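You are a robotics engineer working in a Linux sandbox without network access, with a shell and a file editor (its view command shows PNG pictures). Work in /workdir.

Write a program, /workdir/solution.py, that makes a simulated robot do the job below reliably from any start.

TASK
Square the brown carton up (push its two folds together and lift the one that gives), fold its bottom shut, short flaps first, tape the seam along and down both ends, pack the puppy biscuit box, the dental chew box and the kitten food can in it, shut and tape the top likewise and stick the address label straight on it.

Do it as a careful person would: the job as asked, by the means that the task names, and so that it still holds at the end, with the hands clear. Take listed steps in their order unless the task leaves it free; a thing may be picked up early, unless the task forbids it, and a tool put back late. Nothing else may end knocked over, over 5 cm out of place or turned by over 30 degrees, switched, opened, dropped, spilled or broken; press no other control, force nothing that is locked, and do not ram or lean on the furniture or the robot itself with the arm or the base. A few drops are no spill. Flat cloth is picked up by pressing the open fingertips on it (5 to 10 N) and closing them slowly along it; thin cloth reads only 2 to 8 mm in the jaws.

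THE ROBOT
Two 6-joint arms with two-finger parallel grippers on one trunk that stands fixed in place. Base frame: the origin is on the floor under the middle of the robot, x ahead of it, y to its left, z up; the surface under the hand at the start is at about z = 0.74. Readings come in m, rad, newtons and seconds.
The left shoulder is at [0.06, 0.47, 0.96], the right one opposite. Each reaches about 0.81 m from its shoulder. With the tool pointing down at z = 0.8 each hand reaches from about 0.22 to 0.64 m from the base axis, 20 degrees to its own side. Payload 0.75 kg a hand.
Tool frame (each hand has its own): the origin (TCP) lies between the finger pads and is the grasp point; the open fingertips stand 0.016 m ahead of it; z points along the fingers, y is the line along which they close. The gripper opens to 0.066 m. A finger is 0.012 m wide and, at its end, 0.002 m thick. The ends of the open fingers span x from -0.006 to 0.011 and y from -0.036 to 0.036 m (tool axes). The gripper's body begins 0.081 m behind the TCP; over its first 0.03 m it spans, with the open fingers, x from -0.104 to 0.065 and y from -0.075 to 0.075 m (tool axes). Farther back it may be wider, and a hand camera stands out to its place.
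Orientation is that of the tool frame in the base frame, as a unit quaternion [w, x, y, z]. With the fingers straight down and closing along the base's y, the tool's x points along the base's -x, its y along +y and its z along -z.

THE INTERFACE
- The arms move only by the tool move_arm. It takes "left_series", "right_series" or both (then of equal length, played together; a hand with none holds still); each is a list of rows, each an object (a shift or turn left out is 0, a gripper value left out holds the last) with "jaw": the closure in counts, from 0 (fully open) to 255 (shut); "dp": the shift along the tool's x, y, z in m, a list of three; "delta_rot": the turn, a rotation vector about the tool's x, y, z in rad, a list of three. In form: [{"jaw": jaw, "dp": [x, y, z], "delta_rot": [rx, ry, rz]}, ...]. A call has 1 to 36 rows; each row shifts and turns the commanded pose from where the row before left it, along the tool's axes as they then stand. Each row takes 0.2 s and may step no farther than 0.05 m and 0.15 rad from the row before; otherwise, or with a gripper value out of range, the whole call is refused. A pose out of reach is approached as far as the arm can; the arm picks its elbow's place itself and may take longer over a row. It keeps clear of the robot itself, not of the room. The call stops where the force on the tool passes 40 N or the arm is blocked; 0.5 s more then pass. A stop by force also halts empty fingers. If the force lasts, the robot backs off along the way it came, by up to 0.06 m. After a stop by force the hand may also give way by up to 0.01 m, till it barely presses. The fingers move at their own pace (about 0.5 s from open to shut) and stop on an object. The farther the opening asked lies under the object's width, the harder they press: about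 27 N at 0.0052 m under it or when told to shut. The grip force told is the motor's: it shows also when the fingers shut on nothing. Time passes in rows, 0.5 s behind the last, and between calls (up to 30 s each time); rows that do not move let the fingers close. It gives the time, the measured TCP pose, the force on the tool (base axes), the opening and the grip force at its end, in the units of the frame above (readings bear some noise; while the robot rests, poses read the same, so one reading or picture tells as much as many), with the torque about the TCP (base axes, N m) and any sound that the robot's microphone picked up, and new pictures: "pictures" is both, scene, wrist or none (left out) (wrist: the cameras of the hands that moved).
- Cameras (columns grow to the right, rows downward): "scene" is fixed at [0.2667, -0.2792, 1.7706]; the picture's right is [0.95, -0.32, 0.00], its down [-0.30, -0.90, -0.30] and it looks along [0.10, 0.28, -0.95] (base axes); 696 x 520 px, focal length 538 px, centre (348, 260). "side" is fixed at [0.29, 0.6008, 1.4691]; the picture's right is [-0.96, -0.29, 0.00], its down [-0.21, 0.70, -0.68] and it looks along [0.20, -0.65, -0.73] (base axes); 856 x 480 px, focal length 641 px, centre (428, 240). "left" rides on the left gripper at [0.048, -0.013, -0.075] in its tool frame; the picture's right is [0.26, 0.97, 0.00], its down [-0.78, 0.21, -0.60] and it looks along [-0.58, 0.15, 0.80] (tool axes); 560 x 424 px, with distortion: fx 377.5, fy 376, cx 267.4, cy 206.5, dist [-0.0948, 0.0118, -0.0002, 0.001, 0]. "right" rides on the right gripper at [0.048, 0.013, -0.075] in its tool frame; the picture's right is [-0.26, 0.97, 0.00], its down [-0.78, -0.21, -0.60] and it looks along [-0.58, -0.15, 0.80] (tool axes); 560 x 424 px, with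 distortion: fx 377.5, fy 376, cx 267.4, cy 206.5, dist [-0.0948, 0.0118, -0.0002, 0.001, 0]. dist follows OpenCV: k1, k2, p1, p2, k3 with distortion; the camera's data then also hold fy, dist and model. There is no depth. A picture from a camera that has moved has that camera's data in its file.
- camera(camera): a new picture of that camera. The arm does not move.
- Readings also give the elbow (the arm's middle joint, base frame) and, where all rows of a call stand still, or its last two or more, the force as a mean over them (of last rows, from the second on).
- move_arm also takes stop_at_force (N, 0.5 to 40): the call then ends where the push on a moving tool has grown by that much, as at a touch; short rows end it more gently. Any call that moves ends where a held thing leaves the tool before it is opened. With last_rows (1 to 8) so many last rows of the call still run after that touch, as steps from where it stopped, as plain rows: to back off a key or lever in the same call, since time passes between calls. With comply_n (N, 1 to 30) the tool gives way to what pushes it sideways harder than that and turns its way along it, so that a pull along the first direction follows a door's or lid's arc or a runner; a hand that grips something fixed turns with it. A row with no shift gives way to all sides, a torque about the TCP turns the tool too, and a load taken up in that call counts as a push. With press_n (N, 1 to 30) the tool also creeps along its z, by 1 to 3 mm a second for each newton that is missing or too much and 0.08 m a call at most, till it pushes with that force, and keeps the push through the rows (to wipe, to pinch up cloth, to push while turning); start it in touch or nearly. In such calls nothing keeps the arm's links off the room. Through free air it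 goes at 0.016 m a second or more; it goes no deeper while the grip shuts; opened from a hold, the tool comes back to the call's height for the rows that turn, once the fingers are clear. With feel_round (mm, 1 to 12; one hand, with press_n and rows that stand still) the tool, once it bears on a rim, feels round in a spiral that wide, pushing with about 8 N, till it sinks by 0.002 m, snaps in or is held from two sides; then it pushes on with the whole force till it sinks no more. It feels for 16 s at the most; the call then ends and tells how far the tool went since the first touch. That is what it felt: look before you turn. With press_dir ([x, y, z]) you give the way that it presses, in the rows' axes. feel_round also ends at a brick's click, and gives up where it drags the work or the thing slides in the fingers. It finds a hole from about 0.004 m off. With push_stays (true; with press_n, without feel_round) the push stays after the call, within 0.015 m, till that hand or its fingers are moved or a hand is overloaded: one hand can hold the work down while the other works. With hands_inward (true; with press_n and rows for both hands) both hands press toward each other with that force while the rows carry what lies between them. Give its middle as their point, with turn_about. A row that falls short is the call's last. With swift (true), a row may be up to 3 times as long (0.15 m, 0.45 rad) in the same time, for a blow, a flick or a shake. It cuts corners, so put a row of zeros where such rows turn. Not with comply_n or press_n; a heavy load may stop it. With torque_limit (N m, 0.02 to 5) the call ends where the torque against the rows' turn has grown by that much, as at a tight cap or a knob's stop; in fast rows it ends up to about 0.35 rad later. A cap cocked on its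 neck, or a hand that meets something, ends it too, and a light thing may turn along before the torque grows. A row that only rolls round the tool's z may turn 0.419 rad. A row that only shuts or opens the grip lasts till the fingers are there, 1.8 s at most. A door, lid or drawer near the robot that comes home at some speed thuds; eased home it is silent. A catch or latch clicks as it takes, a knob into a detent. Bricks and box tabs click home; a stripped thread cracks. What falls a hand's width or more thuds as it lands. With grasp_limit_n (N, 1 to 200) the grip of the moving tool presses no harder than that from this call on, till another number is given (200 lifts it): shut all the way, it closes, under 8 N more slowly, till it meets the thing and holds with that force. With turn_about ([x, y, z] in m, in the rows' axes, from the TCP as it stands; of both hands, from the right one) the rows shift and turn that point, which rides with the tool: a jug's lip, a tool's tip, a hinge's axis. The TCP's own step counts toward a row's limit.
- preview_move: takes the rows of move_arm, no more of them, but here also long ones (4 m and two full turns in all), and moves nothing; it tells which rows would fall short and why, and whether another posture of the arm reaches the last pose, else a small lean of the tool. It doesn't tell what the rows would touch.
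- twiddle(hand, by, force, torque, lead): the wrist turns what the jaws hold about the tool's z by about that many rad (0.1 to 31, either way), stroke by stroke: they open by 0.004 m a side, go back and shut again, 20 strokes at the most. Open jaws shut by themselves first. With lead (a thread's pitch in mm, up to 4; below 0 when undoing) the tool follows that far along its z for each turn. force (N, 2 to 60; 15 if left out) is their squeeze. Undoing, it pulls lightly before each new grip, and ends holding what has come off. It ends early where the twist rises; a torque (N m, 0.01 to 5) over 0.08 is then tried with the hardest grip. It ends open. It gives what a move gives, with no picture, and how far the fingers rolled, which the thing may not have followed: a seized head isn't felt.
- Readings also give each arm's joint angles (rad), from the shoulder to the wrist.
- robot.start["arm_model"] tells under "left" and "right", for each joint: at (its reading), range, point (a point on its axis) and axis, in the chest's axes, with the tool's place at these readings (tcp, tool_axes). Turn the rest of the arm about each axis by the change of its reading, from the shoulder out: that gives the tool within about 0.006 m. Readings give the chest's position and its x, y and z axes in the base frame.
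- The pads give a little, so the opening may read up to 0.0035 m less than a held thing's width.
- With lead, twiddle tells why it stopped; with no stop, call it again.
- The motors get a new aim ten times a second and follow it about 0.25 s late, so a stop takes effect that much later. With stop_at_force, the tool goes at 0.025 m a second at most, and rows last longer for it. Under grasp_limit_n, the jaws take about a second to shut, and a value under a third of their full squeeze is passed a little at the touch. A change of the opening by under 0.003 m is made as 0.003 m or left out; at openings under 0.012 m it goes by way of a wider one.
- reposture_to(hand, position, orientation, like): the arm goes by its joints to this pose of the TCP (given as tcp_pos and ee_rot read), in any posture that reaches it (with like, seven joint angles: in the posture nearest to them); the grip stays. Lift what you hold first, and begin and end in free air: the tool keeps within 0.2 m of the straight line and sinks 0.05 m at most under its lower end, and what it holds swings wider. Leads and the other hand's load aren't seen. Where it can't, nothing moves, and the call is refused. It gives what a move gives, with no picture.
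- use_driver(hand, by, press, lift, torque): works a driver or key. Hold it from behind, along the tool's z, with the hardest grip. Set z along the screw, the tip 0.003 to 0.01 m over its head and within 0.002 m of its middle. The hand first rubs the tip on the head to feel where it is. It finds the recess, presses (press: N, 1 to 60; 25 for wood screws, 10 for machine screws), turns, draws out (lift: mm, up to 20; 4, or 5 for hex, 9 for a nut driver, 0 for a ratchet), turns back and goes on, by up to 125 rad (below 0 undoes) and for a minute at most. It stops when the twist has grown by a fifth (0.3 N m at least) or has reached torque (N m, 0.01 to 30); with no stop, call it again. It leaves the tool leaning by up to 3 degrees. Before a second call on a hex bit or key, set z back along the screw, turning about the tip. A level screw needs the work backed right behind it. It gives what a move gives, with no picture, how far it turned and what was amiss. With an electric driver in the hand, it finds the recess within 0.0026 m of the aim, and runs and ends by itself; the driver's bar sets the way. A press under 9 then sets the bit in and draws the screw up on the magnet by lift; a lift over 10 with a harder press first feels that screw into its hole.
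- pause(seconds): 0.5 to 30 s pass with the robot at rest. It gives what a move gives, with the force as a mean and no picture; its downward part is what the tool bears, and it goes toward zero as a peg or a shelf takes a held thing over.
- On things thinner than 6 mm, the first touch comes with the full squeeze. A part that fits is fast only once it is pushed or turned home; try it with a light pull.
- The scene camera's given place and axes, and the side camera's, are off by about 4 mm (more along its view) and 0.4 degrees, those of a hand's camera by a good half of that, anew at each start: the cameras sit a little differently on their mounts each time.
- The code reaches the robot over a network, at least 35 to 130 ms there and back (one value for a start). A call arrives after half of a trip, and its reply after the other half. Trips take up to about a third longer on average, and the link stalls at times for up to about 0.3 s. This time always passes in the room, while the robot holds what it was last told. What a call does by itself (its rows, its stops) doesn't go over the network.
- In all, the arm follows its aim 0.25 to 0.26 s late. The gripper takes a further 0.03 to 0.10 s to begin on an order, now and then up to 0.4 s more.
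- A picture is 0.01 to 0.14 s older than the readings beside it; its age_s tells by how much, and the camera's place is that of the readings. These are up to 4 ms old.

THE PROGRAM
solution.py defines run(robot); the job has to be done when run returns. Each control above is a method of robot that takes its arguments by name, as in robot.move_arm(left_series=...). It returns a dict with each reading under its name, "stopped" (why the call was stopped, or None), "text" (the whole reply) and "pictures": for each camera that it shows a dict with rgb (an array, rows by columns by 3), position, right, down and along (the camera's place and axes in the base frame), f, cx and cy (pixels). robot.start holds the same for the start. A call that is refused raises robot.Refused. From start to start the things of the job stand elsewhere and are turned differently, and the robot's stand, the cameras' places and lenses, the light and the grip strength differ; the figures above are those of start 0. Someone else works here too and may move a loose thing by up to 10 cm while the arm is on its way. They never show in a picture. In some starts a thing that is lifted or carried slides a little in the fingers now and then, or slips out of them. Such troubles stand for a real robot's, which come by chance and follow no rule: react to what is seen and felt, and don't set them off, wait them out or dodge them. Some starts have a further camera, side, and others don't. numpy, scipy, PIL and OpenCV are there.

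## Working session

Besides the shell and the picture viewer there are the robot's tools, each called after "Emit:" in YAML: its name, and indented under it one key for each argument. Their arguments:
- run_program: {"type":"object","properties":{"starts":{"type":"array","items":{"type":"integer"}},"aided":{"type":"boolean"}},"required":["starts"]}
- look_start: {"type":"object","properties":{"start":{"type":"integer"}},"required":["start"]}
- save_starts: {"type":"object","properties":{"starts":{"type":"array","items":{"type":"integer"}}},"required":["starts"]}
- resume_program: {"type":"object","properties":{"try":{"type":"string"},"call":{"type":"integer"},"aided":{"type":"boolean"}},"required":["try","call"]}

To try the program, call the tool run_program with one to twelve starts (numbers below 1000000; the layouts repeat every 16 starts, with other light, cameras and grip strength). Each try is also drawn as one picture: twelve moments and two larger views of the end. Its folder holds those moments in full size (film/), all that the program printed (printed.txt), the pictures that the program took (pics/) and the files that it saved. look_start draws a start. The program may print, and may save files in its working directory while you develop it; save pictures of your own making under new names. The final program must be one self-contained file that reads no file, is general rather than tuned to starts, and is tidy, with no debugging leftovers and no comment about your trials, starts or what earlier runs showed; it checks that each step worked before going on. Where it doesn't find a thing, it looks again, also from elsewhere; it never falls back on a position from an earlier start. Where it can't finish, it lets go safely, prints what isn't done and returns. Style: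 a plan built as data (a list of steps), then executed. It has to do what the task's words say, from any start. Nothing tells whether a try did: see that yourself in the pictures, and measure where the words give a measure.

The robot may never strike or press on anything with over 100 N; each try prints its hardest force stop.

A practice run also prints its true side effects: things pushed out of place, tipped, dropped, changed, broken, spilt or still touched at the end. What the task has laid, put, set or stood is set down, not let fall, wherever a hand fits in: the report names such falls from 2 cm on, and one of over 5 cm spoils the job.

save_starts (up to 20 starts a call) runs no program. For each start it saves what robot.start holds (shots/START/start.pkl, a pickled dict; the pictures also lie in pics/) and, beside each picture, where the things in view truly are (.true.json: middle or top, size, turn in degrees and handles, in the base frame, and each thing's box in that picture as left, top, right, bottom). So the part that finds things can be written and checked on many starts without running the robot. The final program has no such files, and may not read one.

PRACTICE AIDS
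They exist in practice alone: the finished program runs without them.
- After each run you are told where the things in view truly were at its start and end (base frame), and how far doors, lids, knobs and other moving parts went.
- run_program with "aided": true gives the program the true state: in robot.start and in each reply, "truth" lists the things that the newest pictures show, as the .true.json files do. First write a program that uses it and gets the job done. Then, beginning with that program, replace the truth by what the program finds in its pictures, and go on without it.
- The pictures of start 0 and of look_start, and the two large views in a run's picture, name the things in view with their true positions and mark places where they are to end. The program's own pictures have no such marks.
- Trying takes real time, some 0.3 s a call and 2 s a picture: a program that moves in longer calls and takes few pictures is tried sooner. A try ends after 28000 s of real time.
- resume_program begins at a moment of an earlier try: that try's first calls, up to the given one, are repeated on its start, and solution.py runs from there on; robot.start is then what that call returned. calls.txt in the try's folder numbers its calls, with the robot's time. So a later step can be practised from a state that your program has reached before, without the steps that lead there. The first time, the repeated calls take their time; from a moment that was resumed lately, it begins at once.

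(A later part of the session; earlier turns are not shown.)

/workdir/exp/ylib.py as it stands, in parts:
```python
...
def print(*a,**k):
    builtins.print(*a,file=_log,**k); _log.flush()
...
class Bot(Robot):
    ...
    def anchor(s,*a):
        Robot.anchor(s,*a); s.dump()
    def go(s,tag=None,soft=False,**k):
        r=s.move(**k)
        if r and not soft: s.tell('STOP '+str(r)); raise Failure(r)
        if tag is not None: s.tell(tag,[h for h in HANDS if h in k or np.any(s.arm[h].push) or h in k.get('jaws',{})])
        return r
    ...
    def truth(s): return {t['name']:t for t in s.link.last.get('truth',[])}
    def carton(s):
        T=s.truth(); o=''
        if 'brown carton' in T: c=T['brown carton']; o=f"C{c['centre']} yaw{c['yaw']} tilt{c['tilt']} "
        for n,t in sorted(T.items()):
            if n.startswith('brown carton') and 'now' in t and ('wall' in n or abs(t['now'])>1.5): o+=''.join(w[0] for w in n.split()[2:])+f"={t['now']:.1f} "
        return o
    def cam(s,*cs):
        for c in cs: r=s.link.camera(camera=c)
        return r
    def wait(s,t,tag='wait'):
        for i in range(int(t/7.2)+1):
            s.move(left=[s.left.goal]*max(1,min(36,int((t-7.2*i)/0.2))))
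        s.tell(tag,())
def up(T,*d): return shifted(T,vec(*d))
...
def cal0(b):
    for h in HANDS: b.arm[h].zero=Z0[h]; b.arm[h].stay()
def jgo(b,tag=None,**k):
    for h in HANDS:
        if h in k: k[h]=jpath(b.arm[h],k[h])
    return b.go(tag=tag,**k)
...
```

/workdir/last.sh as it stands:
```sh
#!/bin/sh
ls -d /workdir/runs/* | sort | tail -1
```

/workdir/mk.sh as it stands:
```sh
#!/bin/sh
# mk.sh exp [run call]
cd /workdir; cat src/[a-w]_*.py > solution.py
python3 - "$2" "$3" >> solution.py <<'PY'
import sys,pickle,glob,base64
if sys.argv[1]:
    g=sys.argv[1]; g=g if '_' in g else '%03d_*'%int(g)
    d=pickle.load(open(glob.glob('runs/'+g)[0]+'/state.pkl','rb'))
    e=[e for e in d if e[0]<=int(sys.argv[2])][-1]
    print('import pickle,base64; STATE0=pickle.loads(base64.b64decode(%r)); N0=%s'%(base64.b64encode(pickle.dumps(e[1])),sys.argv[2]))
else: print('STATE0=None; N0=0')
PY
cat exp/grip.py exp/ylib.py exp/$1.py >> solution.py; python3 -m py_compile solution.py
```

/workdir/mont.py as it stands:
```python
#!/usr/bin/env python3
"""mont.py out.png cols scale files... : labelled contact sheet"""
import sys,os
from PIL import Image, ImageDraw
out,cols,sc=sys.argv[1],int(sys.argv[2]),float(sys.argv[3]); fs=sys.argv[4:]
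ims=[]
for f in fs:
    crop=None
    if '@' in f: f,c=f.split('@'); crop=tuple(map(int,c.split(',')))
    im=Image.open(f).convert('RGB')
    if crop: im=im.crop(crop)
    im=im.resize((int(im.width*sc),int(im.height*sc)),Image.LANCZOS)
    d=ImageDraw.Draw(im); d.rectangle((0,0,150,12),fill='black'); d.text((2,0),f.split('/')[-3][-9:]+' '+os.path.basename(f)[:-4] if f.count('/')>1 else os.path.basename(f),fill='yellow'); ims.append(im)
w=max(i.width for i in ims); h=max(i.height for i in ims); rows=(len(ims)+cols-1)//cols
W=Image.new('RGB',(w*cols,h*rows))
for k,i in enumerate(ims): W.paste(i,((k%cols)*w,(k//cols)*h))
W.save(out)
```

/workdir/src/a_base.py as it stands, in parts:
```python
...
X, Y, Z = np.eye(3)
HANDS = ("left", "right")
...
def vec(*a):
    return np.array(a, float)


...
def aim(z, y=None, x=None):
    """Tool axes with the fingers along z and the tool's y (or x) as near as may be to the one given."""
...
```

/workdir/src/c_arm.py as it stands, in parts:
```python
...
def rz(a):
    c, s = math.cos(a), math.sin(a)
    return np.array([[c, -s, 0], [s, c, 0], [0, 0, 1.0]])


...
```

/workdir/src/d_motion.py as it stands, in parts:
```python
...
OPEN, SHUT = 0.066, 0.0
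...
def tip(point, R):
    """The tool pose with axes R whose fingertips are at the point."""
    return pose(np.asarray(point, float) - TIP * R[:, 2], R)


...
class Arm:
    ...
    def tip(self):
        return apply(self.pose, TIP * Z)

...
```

```bash
cd /workdir; d=$(./last.sh); cat $d/log.txt; ./mont.py v/m.png 2 0.8 $(ls $d/pics/*.png | grep -v /000_ | tail -2)
```

```text
[41] up t=108.3 C[0.47, -0.197, 0.742] yaw-91.0 tilt0 bw=91.6 lw=88.4 rw=88.4 
      l tip[ 0.477 -0.073  0.834] e[6. 4. 2.] r[ 0.3 -0.2  0.4] F[ 1.   8.3 -1.5] w0.0
      r tip[ 0.473 -0.322  0.832] e[ 2. -5.  0.] r[-0.4 -0.3 -0.7] F[ 1.7 -9.2 -3.5] w0.0655
{'right wall': [0.468, -0.321, 0.829], 'left wall': [0.472, -0.077, 0.829], 'back wall': [0.47, -0.201, 0.915]}
[42] up t=109.4 C[0.47, -0.196, 0.742] yaw-91.0 tilt0 bw=91.8 lw=88.2 rw=88.2 
      l tip[ 0.477 -0.073  0.84 ] e[5. 4. 2.] r[ 0.3 -0.1  0.4] F[ 1.6  8.7 -2.4] w0.0
      r tip[ 0.472 -0.322  0.838] e[ 1. -5. -0.] r[-0.4 -0.  -0.4] F[ 2.  -8.6 -2.6] w0.0655
{'right wall': [0.468, -0.321, 0.829], 'left wall': [0.472, -0.077, 0.829], 'back wall': [0.47, -0.202, 0.915]}
[43] up t=110.4 C[0.47, -0.196, 0.742] yaw-91.0 tilt0 bw=91.9 lw=88.1 rw=88.1 
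      l tip[ 0.476 -0.073  0.845] e[5. 4. 1.] r[ 0.4 -0.   0.3] F[ 0.4  8.7 -1.8] w0.0
      r tip[ 0.471 -0.322  0.844] e[ 0. -5. -0.] r[-0.4  0.  -0.4] F[ 2.  -8.4 -2.3] w0.0655
{'right wall': [0.469, -0.321, 0.829], 'left wall': [0.472, -0.077, 0.829], 'back wall': [0.47, -0.202, 0.915]}
[44] up t=111.4 C[0.47, -0.196, 0.742] yaw-91.0 tilt0 bw=91.9 lw=88.1 rw=88.1 
      l tip[ 0.477 -0.073  0.852] e[6. 3. 2.] r[ 0.4 -0.1  0.3] F[ 0.   9.1 -1.4] w0.0
      r tip[ 0.471 -0.322  0.85 ] e[ 0. -5. -0.] r[-0.5  0.1 -0.4] F[ 1.6 -8.9 -2.4] w0.0655
{'right wall': [0.469, -0.321, 0.829], 'left wall': [0.472, -0.077, 0.829], 'back wall': [0.47, -0.202, 0.915]}
[45] up t=112.4 C[0.47, -0.196, 0.742] yaw-91.0 tilt0 bw=92.1 lw=88.0 rw=87.9 
      l tip[ 0.477 -0.073  0.858] e[6. 4. 2.] r[0.3 0.1 0.4] F[ 0.7  8.2 -1.4] w0.0
      r tip[ 0.471 -0.322  0.855] e[-0. -5. -1.] r[-0.5  0.1 -0.3] F[ 1.7 -9.4 -2.8] w0.0655
{'right wall': [0.469, -0.321, 0.829], 'left wall': [0.472, -0.077, 0.829], 'back wall': [0.47, -0.202, 0.915]}
[46] up t=113.5 C[0.47, -0.19, 0.742] yaw-91.0 tilt0 bw=94.9 lw=85.1 rw=85.1 
      l tip[ 0.477 -0.074  0.868] e[6. 3. 6.] r[-0.1 -0.6  0.2] F[ 2.   7.  -1.9] w0.0
      r tip[ 0.47  -0.322  0.861] e[-1. -5. -1.] r[-0.3  0.4 -0.4] F[ 0.5 -8.4 -1.8] w0.0655
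{'right wall': [0.468, -0.319, 0.828], 'left wall': [0.472, -0.075, 0.829], 'back wall': [0.47, -0.204, 0.915]}
```

View /workdir/v/m.png

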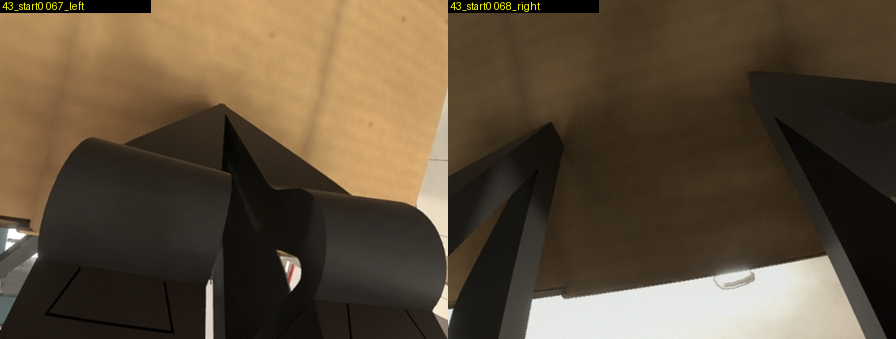

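```bash
cd /workdir; cat > exp/e37.py <<'E'
def main(b):
    L,R=b.left.goal,b.right.goal
    for f in (10,14,18,24):
        b.go(push={'left':-f*Y,'right':f*Y})
        b.go(f'up {f}',left=up(L,0,0,0.012),right=up(R,0,0,0.012),speed=0.003)
        b.wait(2)
        T=b.truth(); print({n[13:]:T[n]['centre'] for n in T if 'wall' in n})
        b.go('down',left=L,right=R,speed=0.003)
E
./mk.sh e37 42 40
```

```text
(no output)
```

Emit:
resume_program:
  try: "runs/042_start0"
  call: 40
  aided: true

```text
start 0: the program ran to its end; ended at 133 s after 16 calls; force stops 0; side effects: wj carton left is still touched; wj carton right is still touched; picture: runs/044_start0/film.png
truly, at the start (base frame, m): brown carton middle [0.46, -0.113, 0.742], turned -90.0 degrees; puppy biscuit box middle [0.445, 0.137, 0.759], turned -86.0 degrees; brown carton inside top [0.415, -0.113, 0.828], turned -90.0 degrees; dental chew box middle [0.316, 0.192, 0.756], turned 68.0 degrees; kitten food can middle [0.369, 0.095, 0.759], turned -88.0 degrees; address label middle [0.575, 0.147, 0.815], turned -90.0 degrees; brown carton left bottom flap middle [0.37, -0.077, 0.749], turned to 0.0 degrees (shut 90.0, open 0.0); brown carton front bottom flap middle [0.366, -0.113, 0.742], turned to 0.0 degrees (shut 90.0, open 0.0); brown carton left wall middle [0.46, -0.077, 0.749], turned to 2.0 degrees (shut 90.0, open 0.0); orange ball middle [0.327, 0.301, 0.762], turned -90.0 degrees; brown carton back bottom flap middle [0.366, -0.282, 0.752], turned to 0.0 degrees (shut 90.0, open 0.0); blue ball middle [0.389, 0.301, 0.762], turned -90.0 degrees; brown carton back wall middle [0.46, -0.282, 0.752], turned to 178.0 degrees (shut 90.0, open 0.0); brown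 carton left top flap middle [0.55, -0.077, 0.749], turned to 0.0 degrees (shut 90.0, open 0.0); brown carton front top flap middle [0.554, -0.113, 0.742], turned to 0.0 degrees (shut 90.0, open 0.0); thumb nut middle [0.47, 0.27, 0.747], turned -90.0 degrees
truly, at the end (base frame, m): brown carton middle [0.426, -0.112, 0.783], turned -83.0 degrees; puppy biscuit box middle [0.434, 0.099, 0.759], turned -87.0 degrees; brown carton inside top [0.378, -0.088, 0.864], turned -83.0 degrees; dental chew box middle [0.316, 0.192, 0.756], turned 68.0 degrees; kitten food can middle [0.369, 0.095, 0.759], turned -88.0 degrees; address label middle [0.575, 0.147, 0.815], turned -90.0 degrees; brown carton right wall middle [0.447, -0.292, 0.876], turned to 16.8 degrees (shut 90.0, open 0.0); brown carton back wall middle [0.442, -0.245, 0.889], turned to 163.2 degrees (shut 90.0, open 0.0); brown carton left wall middle [0.42, -0.066, 0.796], turned to 16.8 degrees (shut 90.0, open 0.0); brown carton right top flap middle [0.537, -0.281, 0.876], turned to 0.3 degrees (shut 90.0, open 0.0); brown carton right bottom flap middle [0.358, -0.303, 0.876], turned to -0.0 degrees (shut 90.0, open 0.0); brown carton front bottom flap middle [0.332, -0.123, 0.784], turned to 0.9 degrees (shut 90.0, open 0.0); brown carton left bottom flap middle [0.331, -0.077, 0.796], turned to 0.0 degrees (shut 90.0, open 0.0); brown carton back top flap middle [0.535, -0.234, 0.889], turned to 0.1 degrees (shut 90.0, open 0.0); brown carton back bottom flap middle [0.349, -0.257, 0.889], turned to 0.1 degrees (shut 90.0, open 0.0); brown carton left top flap middle [0.509, -0.055, 0.796], turned to -0.0 degrees (shut 90.0, open 0.0)
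truly, parts that move: brown carton left bottom flap turns from 90 (shut) to 0 (open) degrees: 0 at the start, 0 to 0 on the way, 0 at the end; brown carton front bottom flap turns from 90 (shut) to 0 (open) degrees: 0 at the start, 0 to 1.2 on the way, 0.9 at the end; brown carton left wall turns from 90 (shut) to 0 (open) degrees: 2 at the start, 2 to 88.5 on the way, 16.8 at the end; brown carton back bottom flap turns from 90 (shut) to 0 (open) degrees: 0 at the start, 0 to 0.1 on the way, 0.1 at the end; brown carton back wall turns from 90 (shut) to 0 (open) degrees: 178 at the start, 91.5 to 178 on the way, 163.2 at the end; brown carton left top flap turns from 90 (shut) to 0 (open) degrees: 0 at the start, 0 to 0 on the way, -0 at the end; brown carton front top flap turns from 90 (shut) to 0 (open) degrees: 0 at the start, 0 to 0.4 on the way, 0.4 at the end; brown carton right wall turns from 90 (shut) to 0 (open) degrees: 88.5 at the start, 16.8 to 88.5 on the way, 16.8 at the end
```

```bash
cd /workdir; d=$(./last.sh); cat $d/log.txt
```

```text
[42] up 10 t=109.5 C[0.454, -0.161, 0.774] yaw-88.0 tilt16 bw=136.3 lw=43.7 rw=43.7 
      l tip[ 0.442 -0.102  0.848] e[-28. -24.  10.] r[-0.7 -0.4 -3.3] F[-1.   1.8 -2.2] w0.0
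      r tip[ 0.462 -0.298  0.838] e[-8. 19.  0.] r[ 0.1 -0.1  2.8] F[ 2.8 -1.8 -2.8] w0.0655
[43] wait t=112.1 C[0.454, -0.159, 0.773] yaw-88.0 tilt15 bw=136.6 lw=43.4 rw=43.4 
{'right wall': [0.46, -0.32, 0.878], 'left wall': [0.451, -0.085, 0.817], 'back wall': [0.458, -0.246, 0.922]}
[44] down t=113.7 C[0.453, -0.143, 0.766] yaw-88.0 tilt12 bw=143.7 lw=36.3 rw=36.3 
      l tip[ 0.444 -0.104  0.839] e[-26. -26.  13.] r[-1.5 -0.3 -3. ] F[-2.8  3.9  4.7] w0.0
      r tip[ 0.461 -0.297  0.826] e[-9. 20.  0.] r[0.6 0.4 2.7] F[-3.5 -2.7  0.4] w0.0658
[46] up 14 t=116.0 C[0.45, -0.147, 0.775] yaw-87.0 tilt16 bw=143.6 lw=36.4 rw=36.4 
      l tip[ 0.436 -0.111  0.856] e[-34. -33.  18.] r[-1.8 -1.  -3.9] F[ 1.9 -1.7 -2.4] w0.0
      r tip[ 0.459 -0.288  0.841] e[-11.  29.   3.] r[ 0.8 -0.1  3.6] F[ 3.  -1.1 -3. ] w0.0655
[47] wait t=118.6 C[0.449, -0.146, 0.775] yaw-87.0 tilt16 bw=143.6 lw=36.4 rw=36.4 
{'right wall': [0.458, -0.314, 0.877], 'left wall': [0.446, -0.081, 0.812], 'back wall': [0.455, -0.248, 0.914]}
[48] down t=120.0 C[0.448, -0.138, 0.77] yaw-87.0 tilt14 bw=147.9 lw=32.1 rw=32.1 
      l tip[ 0.435 -0.112  0.846] e[-35. -34.  20.] r[-1.9 -0.5 -4.1] F[-1.4  2.6  4.4] w0.0
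      r tip[ 0.458 -0.289  0.826] e[-12.  28.  -0.] r[0.7 0.7 3.8] F[-2.8 -2.1  2. ] w0.0655
[50] up 18 t=122.3 C[0.443, -0.141, 0.778] yaw-86.0 tilt18 bw=148.5 lw=31.5 rw=31.5 
      l tip[ 0.425 -0.119  0.857] e[-45. -41.  19.] r[-2.1 -0.7 -4.9] F[ 1.8 -0.8 -2.6] w0.0
      r tip[ 0.456 -0.28   0.841] e[-14.  37.   3.] r[1.1 0.2 4.7] F[ 3.2 -1.5 -3.4] w0.0655
[51] wait t=125.0 C[0.443, -0.139, 0.778] yaw-86.0 tilt17 bw=148.4 lw=31.6 rw=31.6 
{'right wall': [0.455, -0.31, 0.878], 'left wall': [0.439, -0.079, 0.809], 'back wall': [0.45, -0.25, 0.91]}
[52] down t=126.5 C[0.442, -0.13, 0.776] yaw-86.0 tilt17 bw=154.0 lw=26.0 rw=26.0 
      l tip[ 0.425 -0.119  0.848] e[-45. -42.  21.] r[-2.3 -0.6 -5. ] F[-2.2  3.   3.7] w0.0
      r tip[ 0.454 -0.28   0.827] e[-15.  37.   1.] r[1.2 1.  4.8] F[-2.2 -1.6  1.3] w0.0655
[54] up 24 t=128.9 C[0.43, -0.123, 0.783] yaw-84.0 tilt20 bw=156.8 lw=23.2 rw=23.2 
      l tip[ 0.41  -0.129  0.861] e[-60. -51.  22.] r[-2.5 -0.8 -6.7] F[ 1.3 -0.5 -1.9] w0.0
      r tip[ 0.45  -0.269  0.842] e[-19.  48.   4.] r[1.7 0.3 6. ] F[ 3.1 -1.2 -4. ] w0.0655
[55] wait t=131.6 C[0.43, -0.123, 0.782] yaw-84.0 tilt20 bw=156.3 lw=23.7 rw=23.7 
{'right wall': [0.449, -0.297, 0.882], 'back wall': [0.443, -0.244, 0.903], 'left wall': [0.425, -0.07, 0.803]}
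[56] down t=133.0 C[0.426, -0.112, 0.783] yaw-83.0 tilt20 bw=163.2 lw=16.8 rw=16.8 
      l tip[ 0.407 -0.132  0.85 ] e[-63. -54.  23.] r[-2.8 -0.6 -6.8] F[-1.9  4.1  2.9] w0.0
      r tip[ 0.449 -0.269  0.83 ] e[-21.  48.   3.] r[1.6 1.2 5.9] F[-1.5 -3.6  1.4] w0.0655
```

```bash
cd /workdir; cat > exp/e38.py <<'E'
def main(b):
    cal0(b)
    for h in HANDS: b.anchor(h)
    L=tip([0.45,-0.06,0.751],aim([0,-0.55,-1],x=[0,1,0]))
    jgo(b,None,left=up(L,0,0,0.06),jaws={'right':0}); b.go(left=L,speed=0.01); b.go(push={'left':[0,0,-15]})
    def test(tag,p,R,w,fs=(10,20)):
        T=tip(p,R); jgo(b,None,right=up(T,0,0,0.03),jaws={'right':w})
        for f in (0,)+fs:
            dz=0.015 if f==0 else 0
            b.go(right=up(T,0,-0.02,dz),speed=0.01); b.go(push={'right':[0,0,-f]})
            F=[]
            for y in (0.02,-0.02):
                b.go(right=up(T,0,y,dz),speed=0.004); F.append(b.right.force)
            print(tag,f,'Fy half diff',round((F[1][1]-F[0][1])/2,2),'Fz',round((F[0][2]+F[1][2])/2,2),b.right.tip,b.carton())
        b.go(right=up(T,0,0,0.03),push={'right':[0,0,0]})
    test('table vertical',[0.29,-0.30,0.74],aim(-Z,y=Y),0,(10,))
    test('carton vertical',[0.45,-0.30,0.752],aim(-Z,y=Y),0)
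    test('carton edge',[0.45,-0.30,0.753],aim([0.6,0,-1],y=Y),0)
    test('carton pad',[0.45,-0.30,0.753+0.012],aim([0,0.4,-1],x=-X),OPEN)
E
./mk.sh e38
```

```text
(no output)
```

Emit:
run_program:
  starts: [0]
  aided: true

```text
start 0: the program ran to its end; ended at 28 s after 13 calls; force stops 1, the hardest at 54 N; side effects: wj carton left is still touched; picture: runs/045_start0/film.png
truly, at the start (base frame, m): brown carton middle [0.46, -0.113, 0.742], turned -90.0 degrees; puppy biscuit box middle [0.445, 0.137, 0.759], turned -86.0 degrees; brown carton inside top [0.415, -0.113, 0.828], turned -90.0 degrees; dental chew box middle [0.316, 0.192, 0.756], turned 68.0 degrees; kitten food can middle [0.369, 0.095, 0.759], turned -88.0 degrees; address label middle [0.575, 0.147, 0.815], turned -90.0 degrees; brown carton left bottom flap middle [0.37, -0.077, 0.749], turned to 0.0 degrees (shut 90.0, open 0.0); brown carton front bottom flap middle [0.366, -0.113, 0.742], turned to 0.0 degrees (shut 90.0, open 0.0); brown carton left wall middle [0.46, -0.077, 0.749], turned to 2.0 degrees (shut 90.0, open 0.0); orange ball middle [0.327, 0.301, 0.762], turned -90.0 degrees; brown carton back bottom flap middle [0.366, -0.282, 0.752], turned to 0.0 degrees (shut 90.0, open 0.0); blue ball middle [0.389, 0.301, 0.762], turned -90.0 degrees; brown carton back wall middle [0.46, -0.282, 0.752], turned to 178.0 degrees (shut 90.0, open 0.0); brown carton left top flap middle [0.55, -0.077, 0.749], turned to 0.0 degrees (shut 90.0, open 0.0); brown carton front top flap middle [0.554, -0.113, 0.742], turned to 0.0 degrees (shut 90.0, open 0.0); thumb nut middle [0.47, 0.27, 0.747], turned -90.0 degrees
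truly, at the end (base frame, m): brown carton middle [0.462, -0.114, 0.742], turned -90.0 degrees; puppy biscuit box middle [0.445, 0.137, 0.759], turned -86.0 degrees; brown carton inside top [0.417, -0.114, 0.828], turned -90.0 degrees; dental chew box middle [0.316, 0.192, 0.756], turned 68.0 degrees; kitten food can middle [0.369, 0.095, 0.759], turned -88.0 degrees; address label middle [0.575, 0.147, 0.815], turned -90.0 degrees; brown carton left wall middle [0.462, -0.079, 0.749], turned to 2.0 degrees (shut 90.0, open 0.0); brown carton right bottom flap middle [0.37, -0.319, 0.745], turned to -0.0 degrees (shut 90.0, open 0.0); brown carton left bottom flap middle [0.372, -0.079, 0.749], turned to 0.0 degrees (shut 90.0, open 0.0); brown carton back bottom flap middle [0.367, -0.284, 0.752], turned to 0.0 degrees (shut 90.0, open 0.0); brown carton front bottom flap middle [0.368, -0.114, 0.742], turned to 0.0 degrees (shut 90.0, open 0.0); brown carton left top flap middle [0.552, -0.08, 0.749], turned to 0.0 degrees (shut 90.0, open 0.0); brown carton front top flap middle [0.555, -0.115, 0.742], turned to 0.0 degrees (shut 90.0, open 0.0); brown carton back wall middle [0.46, -0.284, 0.752], turned to 178.0 degrees (shut 90.0, open 0.0); brown carton back top flap middle [0.554, -0.285, 0.752], turned to 0.0 degrees (shut 90.0, open 0.0); label feeder middle [0.601, 0.147, 0.777], turned -90.0 degrees
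truly, parts that move: brown carton left bottom flap turns from 90 (shut) to 0 (open) degrees: 0 at the start, 0 to 0 on the way, 0 at the end; brown carton front bottom flap turns from 90 (shut) to 0 (open) degrees: 0 at the start, 0 to 0 on the way, 0 at the end; brown carton left wall turns from 90 (shut) to 0 (open) degrees: 2 at the start, 2 to 2 on the way, 2 at the end; brown carton back bottom flap turns from 90 (shut) to 0 (open) degrees: 0 at the start, 0 to 0 on the way, 0 at the end; brown carton back wall turns from 90 (shut) to 0 (open) degrees: 178 at the start, 178 to 178 on the way, 178 at the end; brown carton left top flap turns from 90 (shut) to 0 (open) degrees: 0 at the start, 0 to 0 on the way, 0 at the end; brown carton front top flap turns from 90 (shut) to 0 (open) degrees: 0 at the start, 0 to 0 on the way, 0 at the end; brown carton back top flap turns from 90 (shut) to 0 (open) degrees: 0 at the start, 0 to 0 on the way, 0 at the end
```

```bash
cd /workdir; d=$(./last.sh); cat $d/log.txt
```

```text
table vertical 0 Fy half diff 1.6 Fz 0.0 [ 0.291 -0.319  0.756] C[0.461, -0.114, 0.742] yaw-90.0 tilt0 bw=178.0 lw=2.0 
   TXT 13 stopped in row 8 (right hand): the force on the tool passed its limit at 54 N (the readings are from after the stop); the commanded pose is now the measured one
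[13] STOP stopped in row 8 (right hand): the force on the tool passed its limit at 54 N (the readings are from after the stop); the commanded pose is now the measured one t=28.1 C[0.462, -0.114, 0.742] yaw-90.0 tilt0 bw=178.0 lw=2.0 
      l tip[ 0.451 -0.062  0.754] e[0. 0. 0.] r[0. 0. 0.] F[-0.8 -0.4  3.9] w0.0658
      r tip[ 0.289 -0.321  0.741] e[0. 0. 0.] r[0. 0. 0.] F[-0.2 -1.   6.9] w0.0
FAIL stopped in row 8 (right hand): the force on the tool passed its limit at 54 N (the readings are from after the stop); the commanded pose is now the measured one
```

```bash
cd /workdir; sed -i "/table vertical/d" exp/e38.py; sed -i 's/fs=(10,20)/fs=(6,14)/' exp/e38.py; ./mk.sh e38
```

```text
(no output)
```

Emit:
run_program:
  starts: [0]
  aided: true

```text
start 0: the program ran to its end; ended at 64 s after 31 calls; force stops 1, the hardest at 52 N; side effects: wj carton back is still touched; wj carton left is still touched; picture: runs/046_start0/film.png
truly, at the start (base frame, m): brown carton middle [0.46, -0.113, 0.742], turned -90.0 degrees; puppy biscuit box middle [0.445, 0.137, 0.759], turned -86.0 degrees; brown carton inside top [0.415, -0.113, 0.828], turned -90.0 degrees; dental chew box middle [0.316, 0.192, 0.756], turned 68.0 degrees; kitten food can middle [0.369, 0.095, 0.759], turned -88.0 degrees; address label middle [0.575, 0.147, 0.815], turned -90.0 degrees; brown carton left bottom flap middle [0.37, -0.077, 0.749], turned to 0.0 degrees (shut 90.0, open 0.0); brown carton front bottom flap middle [0.366, -0.113, 0.742], turned to 0.0 degrees (shut 90.0, open 0.0); brown carton left wall middle [0.46, -0.077, 0.749], turned to 2.0 degrees (shut 90.0, open 0.0); orange ball middle [0.327, 0.301, 0.762], turned -90.0 degrees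; brown carton back bottom flap middle [0.366, -0.282, 0.752], turned to 0.0 degrees (shut 90.0, open 0.0); blue ball middle [0.389, 0.301, 0.762], turned -90.0 degrees; brown carton back wall middle [0.46, -0.282, 0.752], turned to 178.0 degrees (shut 90.0, open 0.0); brown carton left top flap middle [0.55, -0.077, 0.749], turned to 0.0 degrees (shut 90.0, open 0.0); brown carton front top flap middle [0.554, -0.113, 0.742], turned to 0.0 degrees (shut 90.0, open 0.0); thumb nut middle [0.47, 0.27, 0.747], turned -90.0 degrees
truly, at the end (base frame, m): brown carton middle [0.464, -0.115, 0.743], turned -90.0 degrees; puppy biscuit box middle [0.445, 0.137, 0.759], turned -86.0 degrees; brown carton inside top [0.42, -0.116, 0.83], turned -90.0 degrees; dental chew box middle [0.316, 0.192, 0.756], turned 68.0 degrees; kitten food can middle [0.369, 0.095, 0.759], turned -88.0 degrees; address label middle [0.575, 0.147, 0.815], turned -90.0 degrees; brown carton left wall middle [0.464, -0.08, 0.75], turned to 2.0 degrees (shut 90.0, open 0.0); brown carton back wall middle [0.464, -0.285, 0.751], turned to 178.0 degrees (shut 90.0, open 0.0); brown carton back bottom flap middle [0.37, -0.284, 0.751], turned to 0.0 degrees (shut 90.0, open 0.0); brown carton left bottom flap middle [0.374, -0.079, 0.75], turned to 0.0 degrees (shut 90.0, open 0.0); brown carton front bottom flap middle [0.371, -0.115, 0.743], turned to 0.0 degrees (shut 90.0, open 0.0); brown carton left top flap middle [0.554, -0.08, 0.75], turned to 0.0 degrees (shut 90.0, open 0.0); brown carton back top flap middle [0.558, -0.285, 0.751], turned to 0.0 degrees (shut 90.0, open 0.0); brown carton front top flap middle [0.558, -0.115, 0.743], turned to 0.0 degrees (shut 90.0, open 0.0); red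 tape gun middle [0.474, -0.515, 0.769], turned 5.0 degrees; label feeder middle [0.601, 0.147, 0.777], turned -90.0 degrees
truly, parts that move: brown carton left bottom flap turns from 90 (shut) to 0 (open) degrees: 0 at the start, 0 to 0 on the way, 0 at the end; brown carton front bottom flap turns from 90 (shut) to 0 (open) degrees: 0 at the start, 0 to 0 on the way, 0 at the end; brown carton left wall turns from 90 (shut) to 0 (open) degrees: 2 at the start, 2 to 2 on the way, 2 at the end; brown carton back bottom flap turns from 90 (shut) to 0 (open) degrees: 0 at the start, 0 to 0 on the way, 0 at the end; brown carton back wall turns from 90 (shut) to 0 (open) degrees: 178 at the start, 178 to 178 on the way, 178 at the end; brown carton left top flap turns from 90 (shut) to 0 (open) degrees: 0 at the start, 0 to 0 on the way, 0 at the end; brown carton front top flap turns from 90 (shut) to 0 (open) degrees: 0 at the start, 0 to 0 on the way, 0 at the end; brown carton back top flap turns from 90 (shut) to 0 (open) degrees: 0 at the start, 0 to 0 on the way, 0 at the end
```

```bash
cd /workdir; d=$(./last.sh); cat $d/log.txt
```

```text
carton vertical 0 Fy half diff 1.15 Fz -0.6 [ 0.452 -0.319  0.769] C[0.462, -0.116, 0.742] yaw-91.0 tilt0 bw=178.0 lw=2.0 
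carton vertical 6 Fy half diff 8.2 Fz 10.2 [ 0.447 -0.312  0.755] C[0.463, -0.115, 0.742] yaw-90.0 tilt0 bw=178.0 lw=2.0 
carton vertical 14 Fy half diff 11.35 Fz 20.65 [ 0.449 -0.313  0.755] C[0.464, -0.115, 0.742] yaw-90.0 tilt0 bw=178.0 lw=2.0 
carton edge 0 Fy half diff 1.65 Fz -0.6 [ 0.451 -0.319  0.77 ] C[0.464, -0.115, 0.742] yaw-90.0 tilt0 bw=178.0 lw=2.0 
carton edge 6 Fy half diff 9.25 Fz 13.1 [ 0.449 -0.308  0.759] C[0.464, -0.115, 0.742] yaw-90.0 tilt0 bw=178.0 lw=2.0 
   TXT 31 stopped in row 7 (right hand): the force on the tool passed its limit at 52 N (the readings are from after the stop); the commanded pose is now the measured one
[31] STOP stopped in row 7 (right hand): the force on the tool passed its limit at 52 N (the readings are from after the stop); the commanded pose is now the measured one t=64.3 C[0.464, -0.115, 0.743] yaw-90.0 tilt1 bw=178.0 lw=2.0 
      l tip[ 0.454 -0.06   0.755] e[0. 0. 0.] r[0. 0. 0.] F[-1.8  4.2  6.6] w0.0658
      r tip[ 0.451 -0.308  0.758] e[0. 0. 0.] r[0. 0. 0.] F[-4.  -5.4 19.3] w0.0019
FAIL stopped in row 7 (right hand): the force on the tool passed its limit at 52 N (the readings are from after the stop); the commanded pose is now the measured one
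```

```bash
cd /workdir; cat > exp/e38.py <<'E'
def main(b):
    cal0(b)
    for h in HANDS: b.anchor(h)
    L=tip([0.45,-0.33,0.753],aim([0,0.3,-1],x=[0,-1,0]))
    jgo(b,None,right=up(L,0,0,0.06),jaws={'left':0}); b.go(right=L,speed=0.01); b.go(push={'right':[0,0,-15]})
    def test(tag,p,R,w,fs=(5,)):
        T=tip(p,R); jgo(b,None,left=up(T,0,0,0.03),jaws={'left':w})
        for f in (0,)+fs:
            dz=0.015 if f==0 else 0
            b.go(left=up(T,-0.015,0,dz),speed=0.01); b.go(push={'left':[0,0,-f]})
            F=[]
            for y in (0.015,-0.015):
                b.go(left=up(T,y,0,dz),speed=0.004); F.append(b.left.force)
            print(tag,f,'Fx half diff',round((F[1][0]-F[0][0])/2,2),'Fz',round((F[0][2]+F[1][2])/2,2),b.left.tip,b.carton())
        b.go(left=up(T,0,0,0.03),push={'left':[0,0,0]})
    test('left wall',[0.45,-0.04,0.753],aim([0.1,-0.6,-1],x=[0,1,0]),0)
    test('left wall other edge',[0.45,-0.04,0.753],aim([0.1,-0.9,-1],x=[0,-1,0]),0)
    test('left flap',[0.37,-0.04,0.753],aim([0.1,-0.6,-1],x=[0,1,0]),0)
E
./mk.sh e38
```

```text
(no output)
```

Emit:
run_program:
  starts: [0]
  aided: true

```text
start 0: the program ran to its end; ended at 86 s after 38 calls; force stops 0; side effects: wj carton back is still touched; picture: runs/047_start0/film.png
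truly, at the start (base frame, m): brown carton middle [0.46, -0.113, 0.742], turned -90.0 degrees; puppy biscuit box middle [0.445, 0.137, 0.759], turned -86.0 degrees; brown carton inside top [0.415, -0.113, 0.828], turned -90.0 degrees; dental chew box middle [0.316, 0.192, 0.756], turned 68.0 degrees; kitten food can middle [0.369, 0.095, 0.759], turned -88.0 degrees; address label middle [0.575, 0.147, 0.815], turned -90.0 degrees; brown carton left bottom flap middle [0.37, -0.077, 0.749], turned to 0.0 degrees (shut 90.0, open 0.0); brown carton front bottom flap middle [0.366, -0.113, 0.742], turned to 0.0 degrees (shut 90.0, open 0.0); brown carton left wall middle [0.46, -0.077, 0.749], turned to 2.0 degrees (shut 90.0, open 0.0); orange ball middle [0.327, 0.301, 0.762], turned -90.0 degrees; brown carton back bottom flap middle [0.366, -0.282, 0.752], turned to 0.0 degrees (shut 90.0, open 0.0); blue ball middle [0.389, 0.301, 0.762], turned -90.0 degrees; brown carton back wall middle [0.46, -0.282, 0.752], turned to 178.0 degrees (shut 90.0, open 0.0); brown carton left top flap middle [0.55, -0.077, 0.749], turned to 0.0 degrees (shut 90.0, open 0.0); brown carton front top flap middle [0.554, -0.113, 0.742], turned to 0.0 degrees (shut 90.0, open 0.0); thumb nut middle [0.47, 0.27, 0.747], turned -90.0 degrees
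truly, at the end (base frame, m): brown carton middle [0.465, -0.114, 0.746], turned -92.0 degrees; puppy biscuit box middle [0.452, 0.138, 0.759], turned -87.0 degrees; brown carton inside top [0.421, -0.116, 0.833], turned -92.0 degrees; dental chew box middle [0.316, 0.192, 0.756], turned 68.0 degrees; kitten food can middle [0.369, 0.095, 0.759], turned -88.0 degrees; address label middle [0.575, 0.147, 0.815], turned -90.0 degrees; brown carton back wall middle [0.46, -0.284, 0.75], turned to 178.0 degrees (shut 90.0, open 0.0); brown carton left bottom flap middle [0.377, -0.076, 0.754], turned to 0.4 degrees (shut 90.0, open 0.0); brown carton front bottom flap middle [0.372, -0.111, 0.746], turned to -0.1 degrees (shut 90.0, open 0.0); brown carton back bottom flap middle [0.366, -0.281, 0.75], turned to 0.0 degrees (shut 90.0, open 0.0); brown carton left wall middle [0.466, -0.079, 0.754], turned to 2.0 degrees (shut 90.0, open 0.0); brown carton back top flap middle [0.554, -0.287, 0.75], turned to 0.0 degrees (shut 90.0, open 0.0); red tape gun middle [0.474, -0.515, 0.769], turned 5.0 degrees; brown carton left top flap middle [0.556, -0.082, 0.754], turned to 0.0 degrees (shut 90.0, open 0.0); brown carton front top flap middle [0.559, -0.117, 0.746], turned to -0.0 degrees (shut 90.0, open 0.0); label feeder middle [0.601, 0.147, 0.777], turned -90.0 degrees
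truly, parts that move: brown carton left bottom flap turns from 90 (shut) to 0 (open) degrees: 0 at the start, 0 to 0.5 on the way, 0.4 at the end; brown carton front bottom flap turns from 90 (shut) to 0 (open) degrees: 0 at the start, -0.1 to 0 on the way, -0.1 at the end; brown carton left wall turns from 90 (shut) to 0 (open) degrees: 2 at the start, 2 to 2 on the way, 2 at the end; brown carton back bottom flap turns from 90 (shut) to 0 (open) degrees: 0 at the start, 0 to 0 on the way, 0 at the end; brown carton back wall turns from 90 (shut) to 0 (open) degrees: 178 at the start, 178 to 178 on the way, 178 at the end; brown carton left top flap turns from 90 (shut) to 0 (open) degrees: 0 at the start, 0 to 0 on the way, 0 at the end; brown carton front top flap turns from 90 (shut) to 0 (open) degrees: 0 at the start, 0 to 0 on the way, -0 at the end; brown carton back top flap turns from 90 (shut) to 0 (open) degrees: 0 at the start, 0 to 0 on the way, 0 at the end
```

```bash
cd /workdir; d=$(./last.sh); cat $d/log.txt
```

```text
left wall 0 Fx half diff 3.75 Fz -0.55 [ 0.436 -0.041  0.769] C[0.46, -0.113, 0.746] yaw-90.0 tilt2 bw=178.0 lw=2.0 
left wall 5 Fx half diff 7.5 Fz 9.3 [ 0.443 -0.039  0.761] C[0.465, -0.114, 0.746] yaw-92.0 tilt2 bw=178.0 lw=2.0 
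left wall other edge 0 Fx half diff 3.45 Fz -0.4 [ 0.435 -0.042  0.77 ] C[0.465, -0.114, 0.746] yaw-92.0 tilt2 bw=178.0 lw=2.0 
left wall other edge 5 Fx half diff 7.6 Fz 14.15 [ 0.441 -0.043  0.766] C[0.465, -0.114, 0.746] yaw-92.0 tilt2 bw=178.0 lw=2.0 
left flap 0 Fx half diff 2.95 Fz -0.4 [ 0.355 -0.042  0.77 ] C[0.465, -0.114, 0.746] yaw-92.0 tilt2 bw=178.0 lw=2.0 
left flap 5 Fx half diff 6.7 Fz 9.65 [ 0.362 -0.04   0.759] C[0.465, -0.114, 0.746] yaw-92.0 tilt2 bw=178.0 lw=2.0 
```

```bash
cd /workdir; cat > exp/e37.py <<'E'
def main(b):
    L,R=b.left.goal,b.right.goal
    def show():
        T=b.truth(); print('     ',{n[13:]:T[n]['centre'] for n in T if 'wall' in n},b.left.joints,b.right.joints)
    L,R=up(L,0,0.004,0),up(R,0,-0.005,0)
    for f,sp in ((2,0.001),(4,0.001),(4,0.008)):
        b.go(left=L,right=R,push={'left':-f*Y,'right':f*Y},speed=0.003)
        b.go(f'up {f}',left=up(L,0,0,0.016),right=up(R,0,0,0.016),speed=sp); show()
        b.go('down',left=L,right=R,speed=sp); show()
    b.go('off',left=up(L,0,0.02,0),right=up(R,0,-0.02,0),push={'left':0*Y,'right':0*Y},soft=True)
    L,R=up(L,0,0.02,0),up(R,0,-0.02,0)
    b.go('free up',left=up(L,0,0,0.016),right=up(R,0,0,0.016),speed=0.003)
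    b.go('free down',left=L,right=R,speed=0.003)
E
./mk.sh e37 42 39
```

```text
(no output)
```

Emit:
resume_program:
  try: "runs/042_start0"
  call: 39
  aided: true

```text
start 0: the program ran to its end; ended at 131 s after 12 calls; force stops 0; side effects: none; picture: runs/048_start0/film.png
truly, at the start (base frame, m): brown carton middle [0.46, -0.113, 0.742], turned -90.0 degrees; puppy biscuit box middle [0.445, 0.137, 0.759], turned -86.0 degrees; brown carton inside top [0.415, -0.113, 0.828], turned -90.0 degrees; dental chew box middle [0.316, 0.192, 0.756], turned 68.0 degrees; kitten food can middle [0.369, 0.095, 0.759], turned -88.0 degrees; address label middle [0.575, 0.147, 0.815], turned -90.0 degrees; brown carton left bottom flap middle [0.37, -0.077, 0.749], turned to 0.0 degrees (shut 90.0, open 0.0); brown carton front bottom flap middle [0.366, -0.113, 0.742], turned to 0.0 degrees (shut 90.0, open 0.0); brown carton left wall middle [0.46, -0.077, 0.749], turned to 2.0 degrees (shut 90.0, open 0.0); orange ball middle [0.327, 0.301, 0.762], turned -90.0 degrees; brown carton back bottom flap middle [0.366, -0.282, 0.752], turned to 0.0 degrees (shut 90.0, open 0.0); blue ball middle [0.389, 0.301, 0.762], turned -90.0 degrees; brown carton back wall middle [0.46, -0.282, 0.752], turned to 178.0 degrees (shut 90.0, open 0.0); brown carton left top flap middle [0.55, -0.077, 0.749], turned to 0.0 degrees (shut 90.0, open 0.0); brown carton front top flap middle [0.554, -0.113, 0.742], turned to 0.0 degrees (shut 90.0, open 0.0); thumb nut middle [0.47, 0.27, 0.747], turned -90.0 degrees
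truly, at the end (base frame, m): brown carton middle [0.471, -0.193, 0.742], turned -90.0 degrees; puppy biscuit box middle [0.434, 0.099, 0.759], turned -87.0 degrees; dental chew box middle [0.316, 0.192, 0.756], turned 68.0 degrees; kitten food can middle [0.369, 0.095, 0.759], turned -88.0 degrees; address label middle [0.575, 0.147, 0.815], turned -90.0 degrees; brown carton right wall middle [0.47, -0.322, 0.828], turned to 85.6 degrees (shut 90.0, open 0.0); brown carton left wall middle [0.471, -0.078, 0.829], turned to 85.6 degrees (shut 90.0, open 0.0); brown carton left bottom flap middle [0.381, -0.078, 0.829], turned to 0.0 degrees (shut 90.0, open 0.0); brown carton right top flap middle [0.56, -0.322, 0.828], turned to 0.0 degrees (shut 90.0, open 0.0); brown carton right bottom flap middle [0.38, -0.321, 0.828], turned to -0.0 degrees (shut 90.0, open 0.0); brown carton left top flap middle [0.561, -0.078, 0.829], turned to -0.0 degrees (shut 90.0, open 0.0); red tape gun middle [0.474, -0.515, 0.769], turned 5.0 degrees; brown carton back wall middle [0.471, -0.206, 0.915], turned to 94.4 degrees (shut 90.0, open 0.0); brown carton back top flap middle [0.565, -0.207, 0.915], turned to 0.1 degrees (shut 90.0, open 0.0); brown carton back bottom flap middle [0.377, -0.206, 0.915], turned to 0.1 degrees (shut 90.0, open 0.0); brown carton front bottom flap middle [0.377, -0.193, 0.743], turned to 1.2 degrees (shut 90.0, open 0.0)
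truly, parts that move: brown carton left bottom flap turns from 90 (shut) to 0 (open) degrees: 0 at the start, 0 to 0 on the way, 0 at the end; brown carton front bottom flap turns from 90 (shut) to 0 (open) degrees: 0 at the start, 0 to 1.2 on the way, 1.2 at the end; brown carton left wall turns from 90 (shut) to 0 (open) degrees: 2 at the start, 2 to 92.6 on the way, 85.6 at the end; brown carton back bottom flap turns from 90 (shut) to 0 (open) degrees: 0 at the start, 0 to 0.1 on the way, 0.1 at the end; brown carton back wall turns from 90 (shut) to 0 (open) degrees: 178 at the start, 87.4 to 178 on the way, 94.4 at the end; brown carton left top flap turns from 90 (shut) to 0 (open) degrees: 0 at the start, 0 to 0 on the way, -0 at the end; brown carton front top flap turns from 90 (shut) to 0 (open) degrees: 0 at the start, 0 to 0 on the way, 0 at the end; brown carton right wall turns from 90 (shut) to 0 (open) degrees: 92.6 at the start, 85.6 to 92.6 on the way, 85.6 at the end
```

```bash
cd /workdir; d=$(./last.sh); cat $d/log.txt
```

```text
[41] up 2 t=111.0 C[0.471, -0.196, 0.742] yaw-90.0 tilt0 bw=91.8 lw=88.2 rw=88.2 
      l tip[ 0.472 -0.073  0.845] e[1. 0. 3.] r[ 0.1 -0.3 -0.3] F[ 2.9 -2.1 -2.2] w0.0
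      r tip[ 0.47  -0.322  0.843] e[-1.  0.  1.] r[-0.3 -0.2 -0. ] F[ 3.6 -1.6 -2.6] w0.0655
      {'right wall': [0.47, -0.321, 0.829], 'left wall': [0.471, -0.077, 0.829], 'back wall': [0.471, -0.201, 0.915]} [-0.806  0.84   1.243 -1.133  0.445  1.492] [-0.094  0.59   1.838  1.134  1.25  -2.424]
[42] down t=114.9 C[0.471, -0.196, 0.742] yaw-90.0 tilt0 bw=92.5 lw=87.5 rw=87.5 
      l tip[ 0.47  -0.073  0.826] e[-1.  1. -0.] r[-0.2  0.2 -0.1] F[-0.4  0.8  1.9] w0.0
      r tip[ 0.469 -0.322  0.825] e[-2. -0. -1.] r[0.  0.6 0.2] F[-1.9 -0.2  0.9] w0.0655
      {'right wall': [0.47, -0.321, 0.829], 'left wall': [0.471, -0.078, 0.829], 'back wall': [0.471, -0.203, 0.915]} [-0.806  0.874  1.25  -1.218  0.433  1.576] [-0.096  0.639  1.829  1.141  1.246 -2.452]
[44] up 4 t=119.5 C[0.471, -0.195, 0.742] yaw-90.0 tilt0 bw=92.8 lw=87.2 rw=87.2 
      l tip[ 0.469 -0.073  0.842] e[-2.  0.  0.] r[ 0.1  0.3 -0.1] F[ 2.   1.1 -2.3] w0.0
      r tip[ 0.471 -0.322  0.843] e[-0. -0.  1.] r[-0.1 -0.3  0.1] F[ 3.7 -4.1 -2.4] w0.0655
      {'right wall': [0.47, -0.321, 0.829], 'left wall': [0.471, -0.077, 0.829], 'back wall': [0.471, -0.203, 0.915]} [-0.808  0.841  1.248 -1.138  0.445  1.489] [-0.096  0.593  1.834  1.134  1.255 -2.426]
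[45] down t=123.5 C[0.471, -0.195, 0.742] yaw-90.0 tilt0 bw=93.8 lw=86.2 rw=86.2 
      l tip[ 0.471 -0.073  0.827] e[-0. -0.  0.] r[-0.1 -0.2 -0. ] F[-0.2  3.1  1.7] w0.0
      r tip[ 0.469 -0.323  0.825] e[-2. -1. -1.] r[0.  0.2 0.2] F[-3.5 -3.5  1.3] w0.0655
      {'right wall': [0.471, -0.322, 0.828], 'left wall': [0.471, -0.078, 0.829], 'back wall': [0.471, -0.206, 0.915]} [-0.808  0.873  1.248 -1.21   0.428  1.571] [-0.098  0.637  1.833  1.143  1.243 -2.461]
[47] up 4 t=125.4 C[0.471, -0.194, 0.742] yaw-90.0 tilt0 bw=93.6 lw=86.4 rw=86.4 
      l tip[ 0.468 -0.074  0.843] e[-3. -1.  1.] r[ 0.1  0.1 -0.3] F[ 1.6  1.6 -1.7] w0.0
      r tip[ 0.471 -0.323  0.843] e[ 0. -1.  1.] r[ 0.1 -0.1 -0.1] F[ 2.8 -3.1 -3. ] w0.0655
      {'right wall': [0.47, -0.321, 0.828], 'left wall': [0.471, -0.077, 0.829], 'back wall': [0.47, -0.204, 0.915]} [-0.81   0.84   1.248 -1.138  0.445  1.491] [-0.098  0.595  1.833  1.136  1.257 -2.424]
[48] down t=126.6 C[0.471, -0.194, 0.742] yaw-90.0 tilt0 bw=94.2 lw=85.8 rw=85.8 
      l tip[ 0.468 -0.073  0.824] e[-3. -0. -1.] r[ 0.5  0.3 -0.1] F[-1.5  6.2  1.6] w0.0
      r tip[ 0.472 -0.322  0.825] e[ 1. -0. -1.] r[-0.  -0.3  0.1] F[-1.5 -4.3  0.6] w0.0655
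      {'right wall': [0.47, -0.322, 0.828], 'left wall': [0.471, -0.078, 0.829], 'back wall': [0.471, -0.206, 0.915]} [-0.812  0.873  1.248 -1.182  0.429  1.539] [-0.096  0.639  1.827  1.147  1.239 -2.464]
[49] off t=127.5 C[0.471, -0.193, 0.742] yaw-90.0 tilt0 bw=94.4 lw=85.6 rw=85.6 
      l tip[ 0.473 -0.052  0.829] e[2. 1. 2.] r[-0.1 -0.4  0.1] F[ 3.6 -3.  -1.5] w0.0
      r tip[ 0.471 -0.344  0.826] e[ 0. -2. -0.] r[ 0.  -0.2 -0.2] F[-2.7 -0.2  1.9] w0.0655
[50] free up t=129.3 C[0.471, -0.193, 0.742] yaw-90.0 tilt0 bw=94.4 lw=85.6 rw=85.6 
      l tip[ 0.471 -0.05   0.841] e[ 0.  3. -1.] r[ 0.5  0.1 -0.1] F[ 0.5 -1.1 -2.2] w0.0
      r tip[ 0.473 -0.346  0.843] e[ 2. -4.  1.] r[-0.  -0.6 -0.2] F[ 3.4 -0.8 -1.7] w0.0655
[51] free down t=131.1 C[0.471, -0.193, 0.742] yaw-90.0 tilt0 bw=94.4 lw=85.6 rw=85.6 
      l tip[ 0.471 -0.049  0.82 ] e[ 0.  4. -6.] r[0.8 0.5 0.4] F[-2.3  2.1  1.1] w0.0
      r tip[ 0.471 -0.345  0.826] e[ 0. -3. -0.] r[-0.  -0.2 -0.3] F[-2.3 -0.2  0.2] w0.0655
```

```bash
cd /workdir; cat > exp/e39.py <<'E'
def main(b):
    def show():
        T=b.truth(); print('     ',{n[13:]:T[n]['centre'] for n in T if 'wall' in n})
    L0,R0=b.left.goal,b.right.goal
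    # T3: drag on top with the right hand
    T=tip([0.47,-0.30,0.918],aim([0,0.3,-1],y=Y@rz(0.0)))
    b.go(right=up(R0,0,-0.02,0.14)); jgo(b,right=up(T,0,0,0.03),jaws={'right':0})
    b.go('top',right=T,speed=0.005); b.go('press',push={'right':[0,0,-4]})
    b.go('drag',right=up(T,-0.02,0,0),speed=0.003); b.go('drag',right=up(T,0,0,0),speed=0.003)
    b.go('off',right=up(T,0,0,0.03),push={'right':0*Z}); show()
    # T1: square on
    c=vec(0.471,-0.199,0.85)
    RL=aim([0.1,-1,-0.15],x=[0,0,-1]); RR=aim([0,1,-0.0],x=-Z)
    l,r=tip(c+Y*0.125,RL),tip(c-Y*0.125,RR)
    jgo(b,right=up(r,0,-0.04,0.1),left=up(l,0,0.02,0)); b.go(right=up(r,0,-0.02,0))
    b.go('touch',left=l,right=r,speed=0.004); b.go('sq',push={'left':-4*Y,'right':4*Y})
    b.go('up',left=up(l,0,0,0.016),right=up(r,0,0,0.016),speed=0.003); show()
    b.go('down',left=l,right=r,speed=0.003); show(); b.cam('side')
E
./mk.sh e39 42 38
```

```text
(no output)
```

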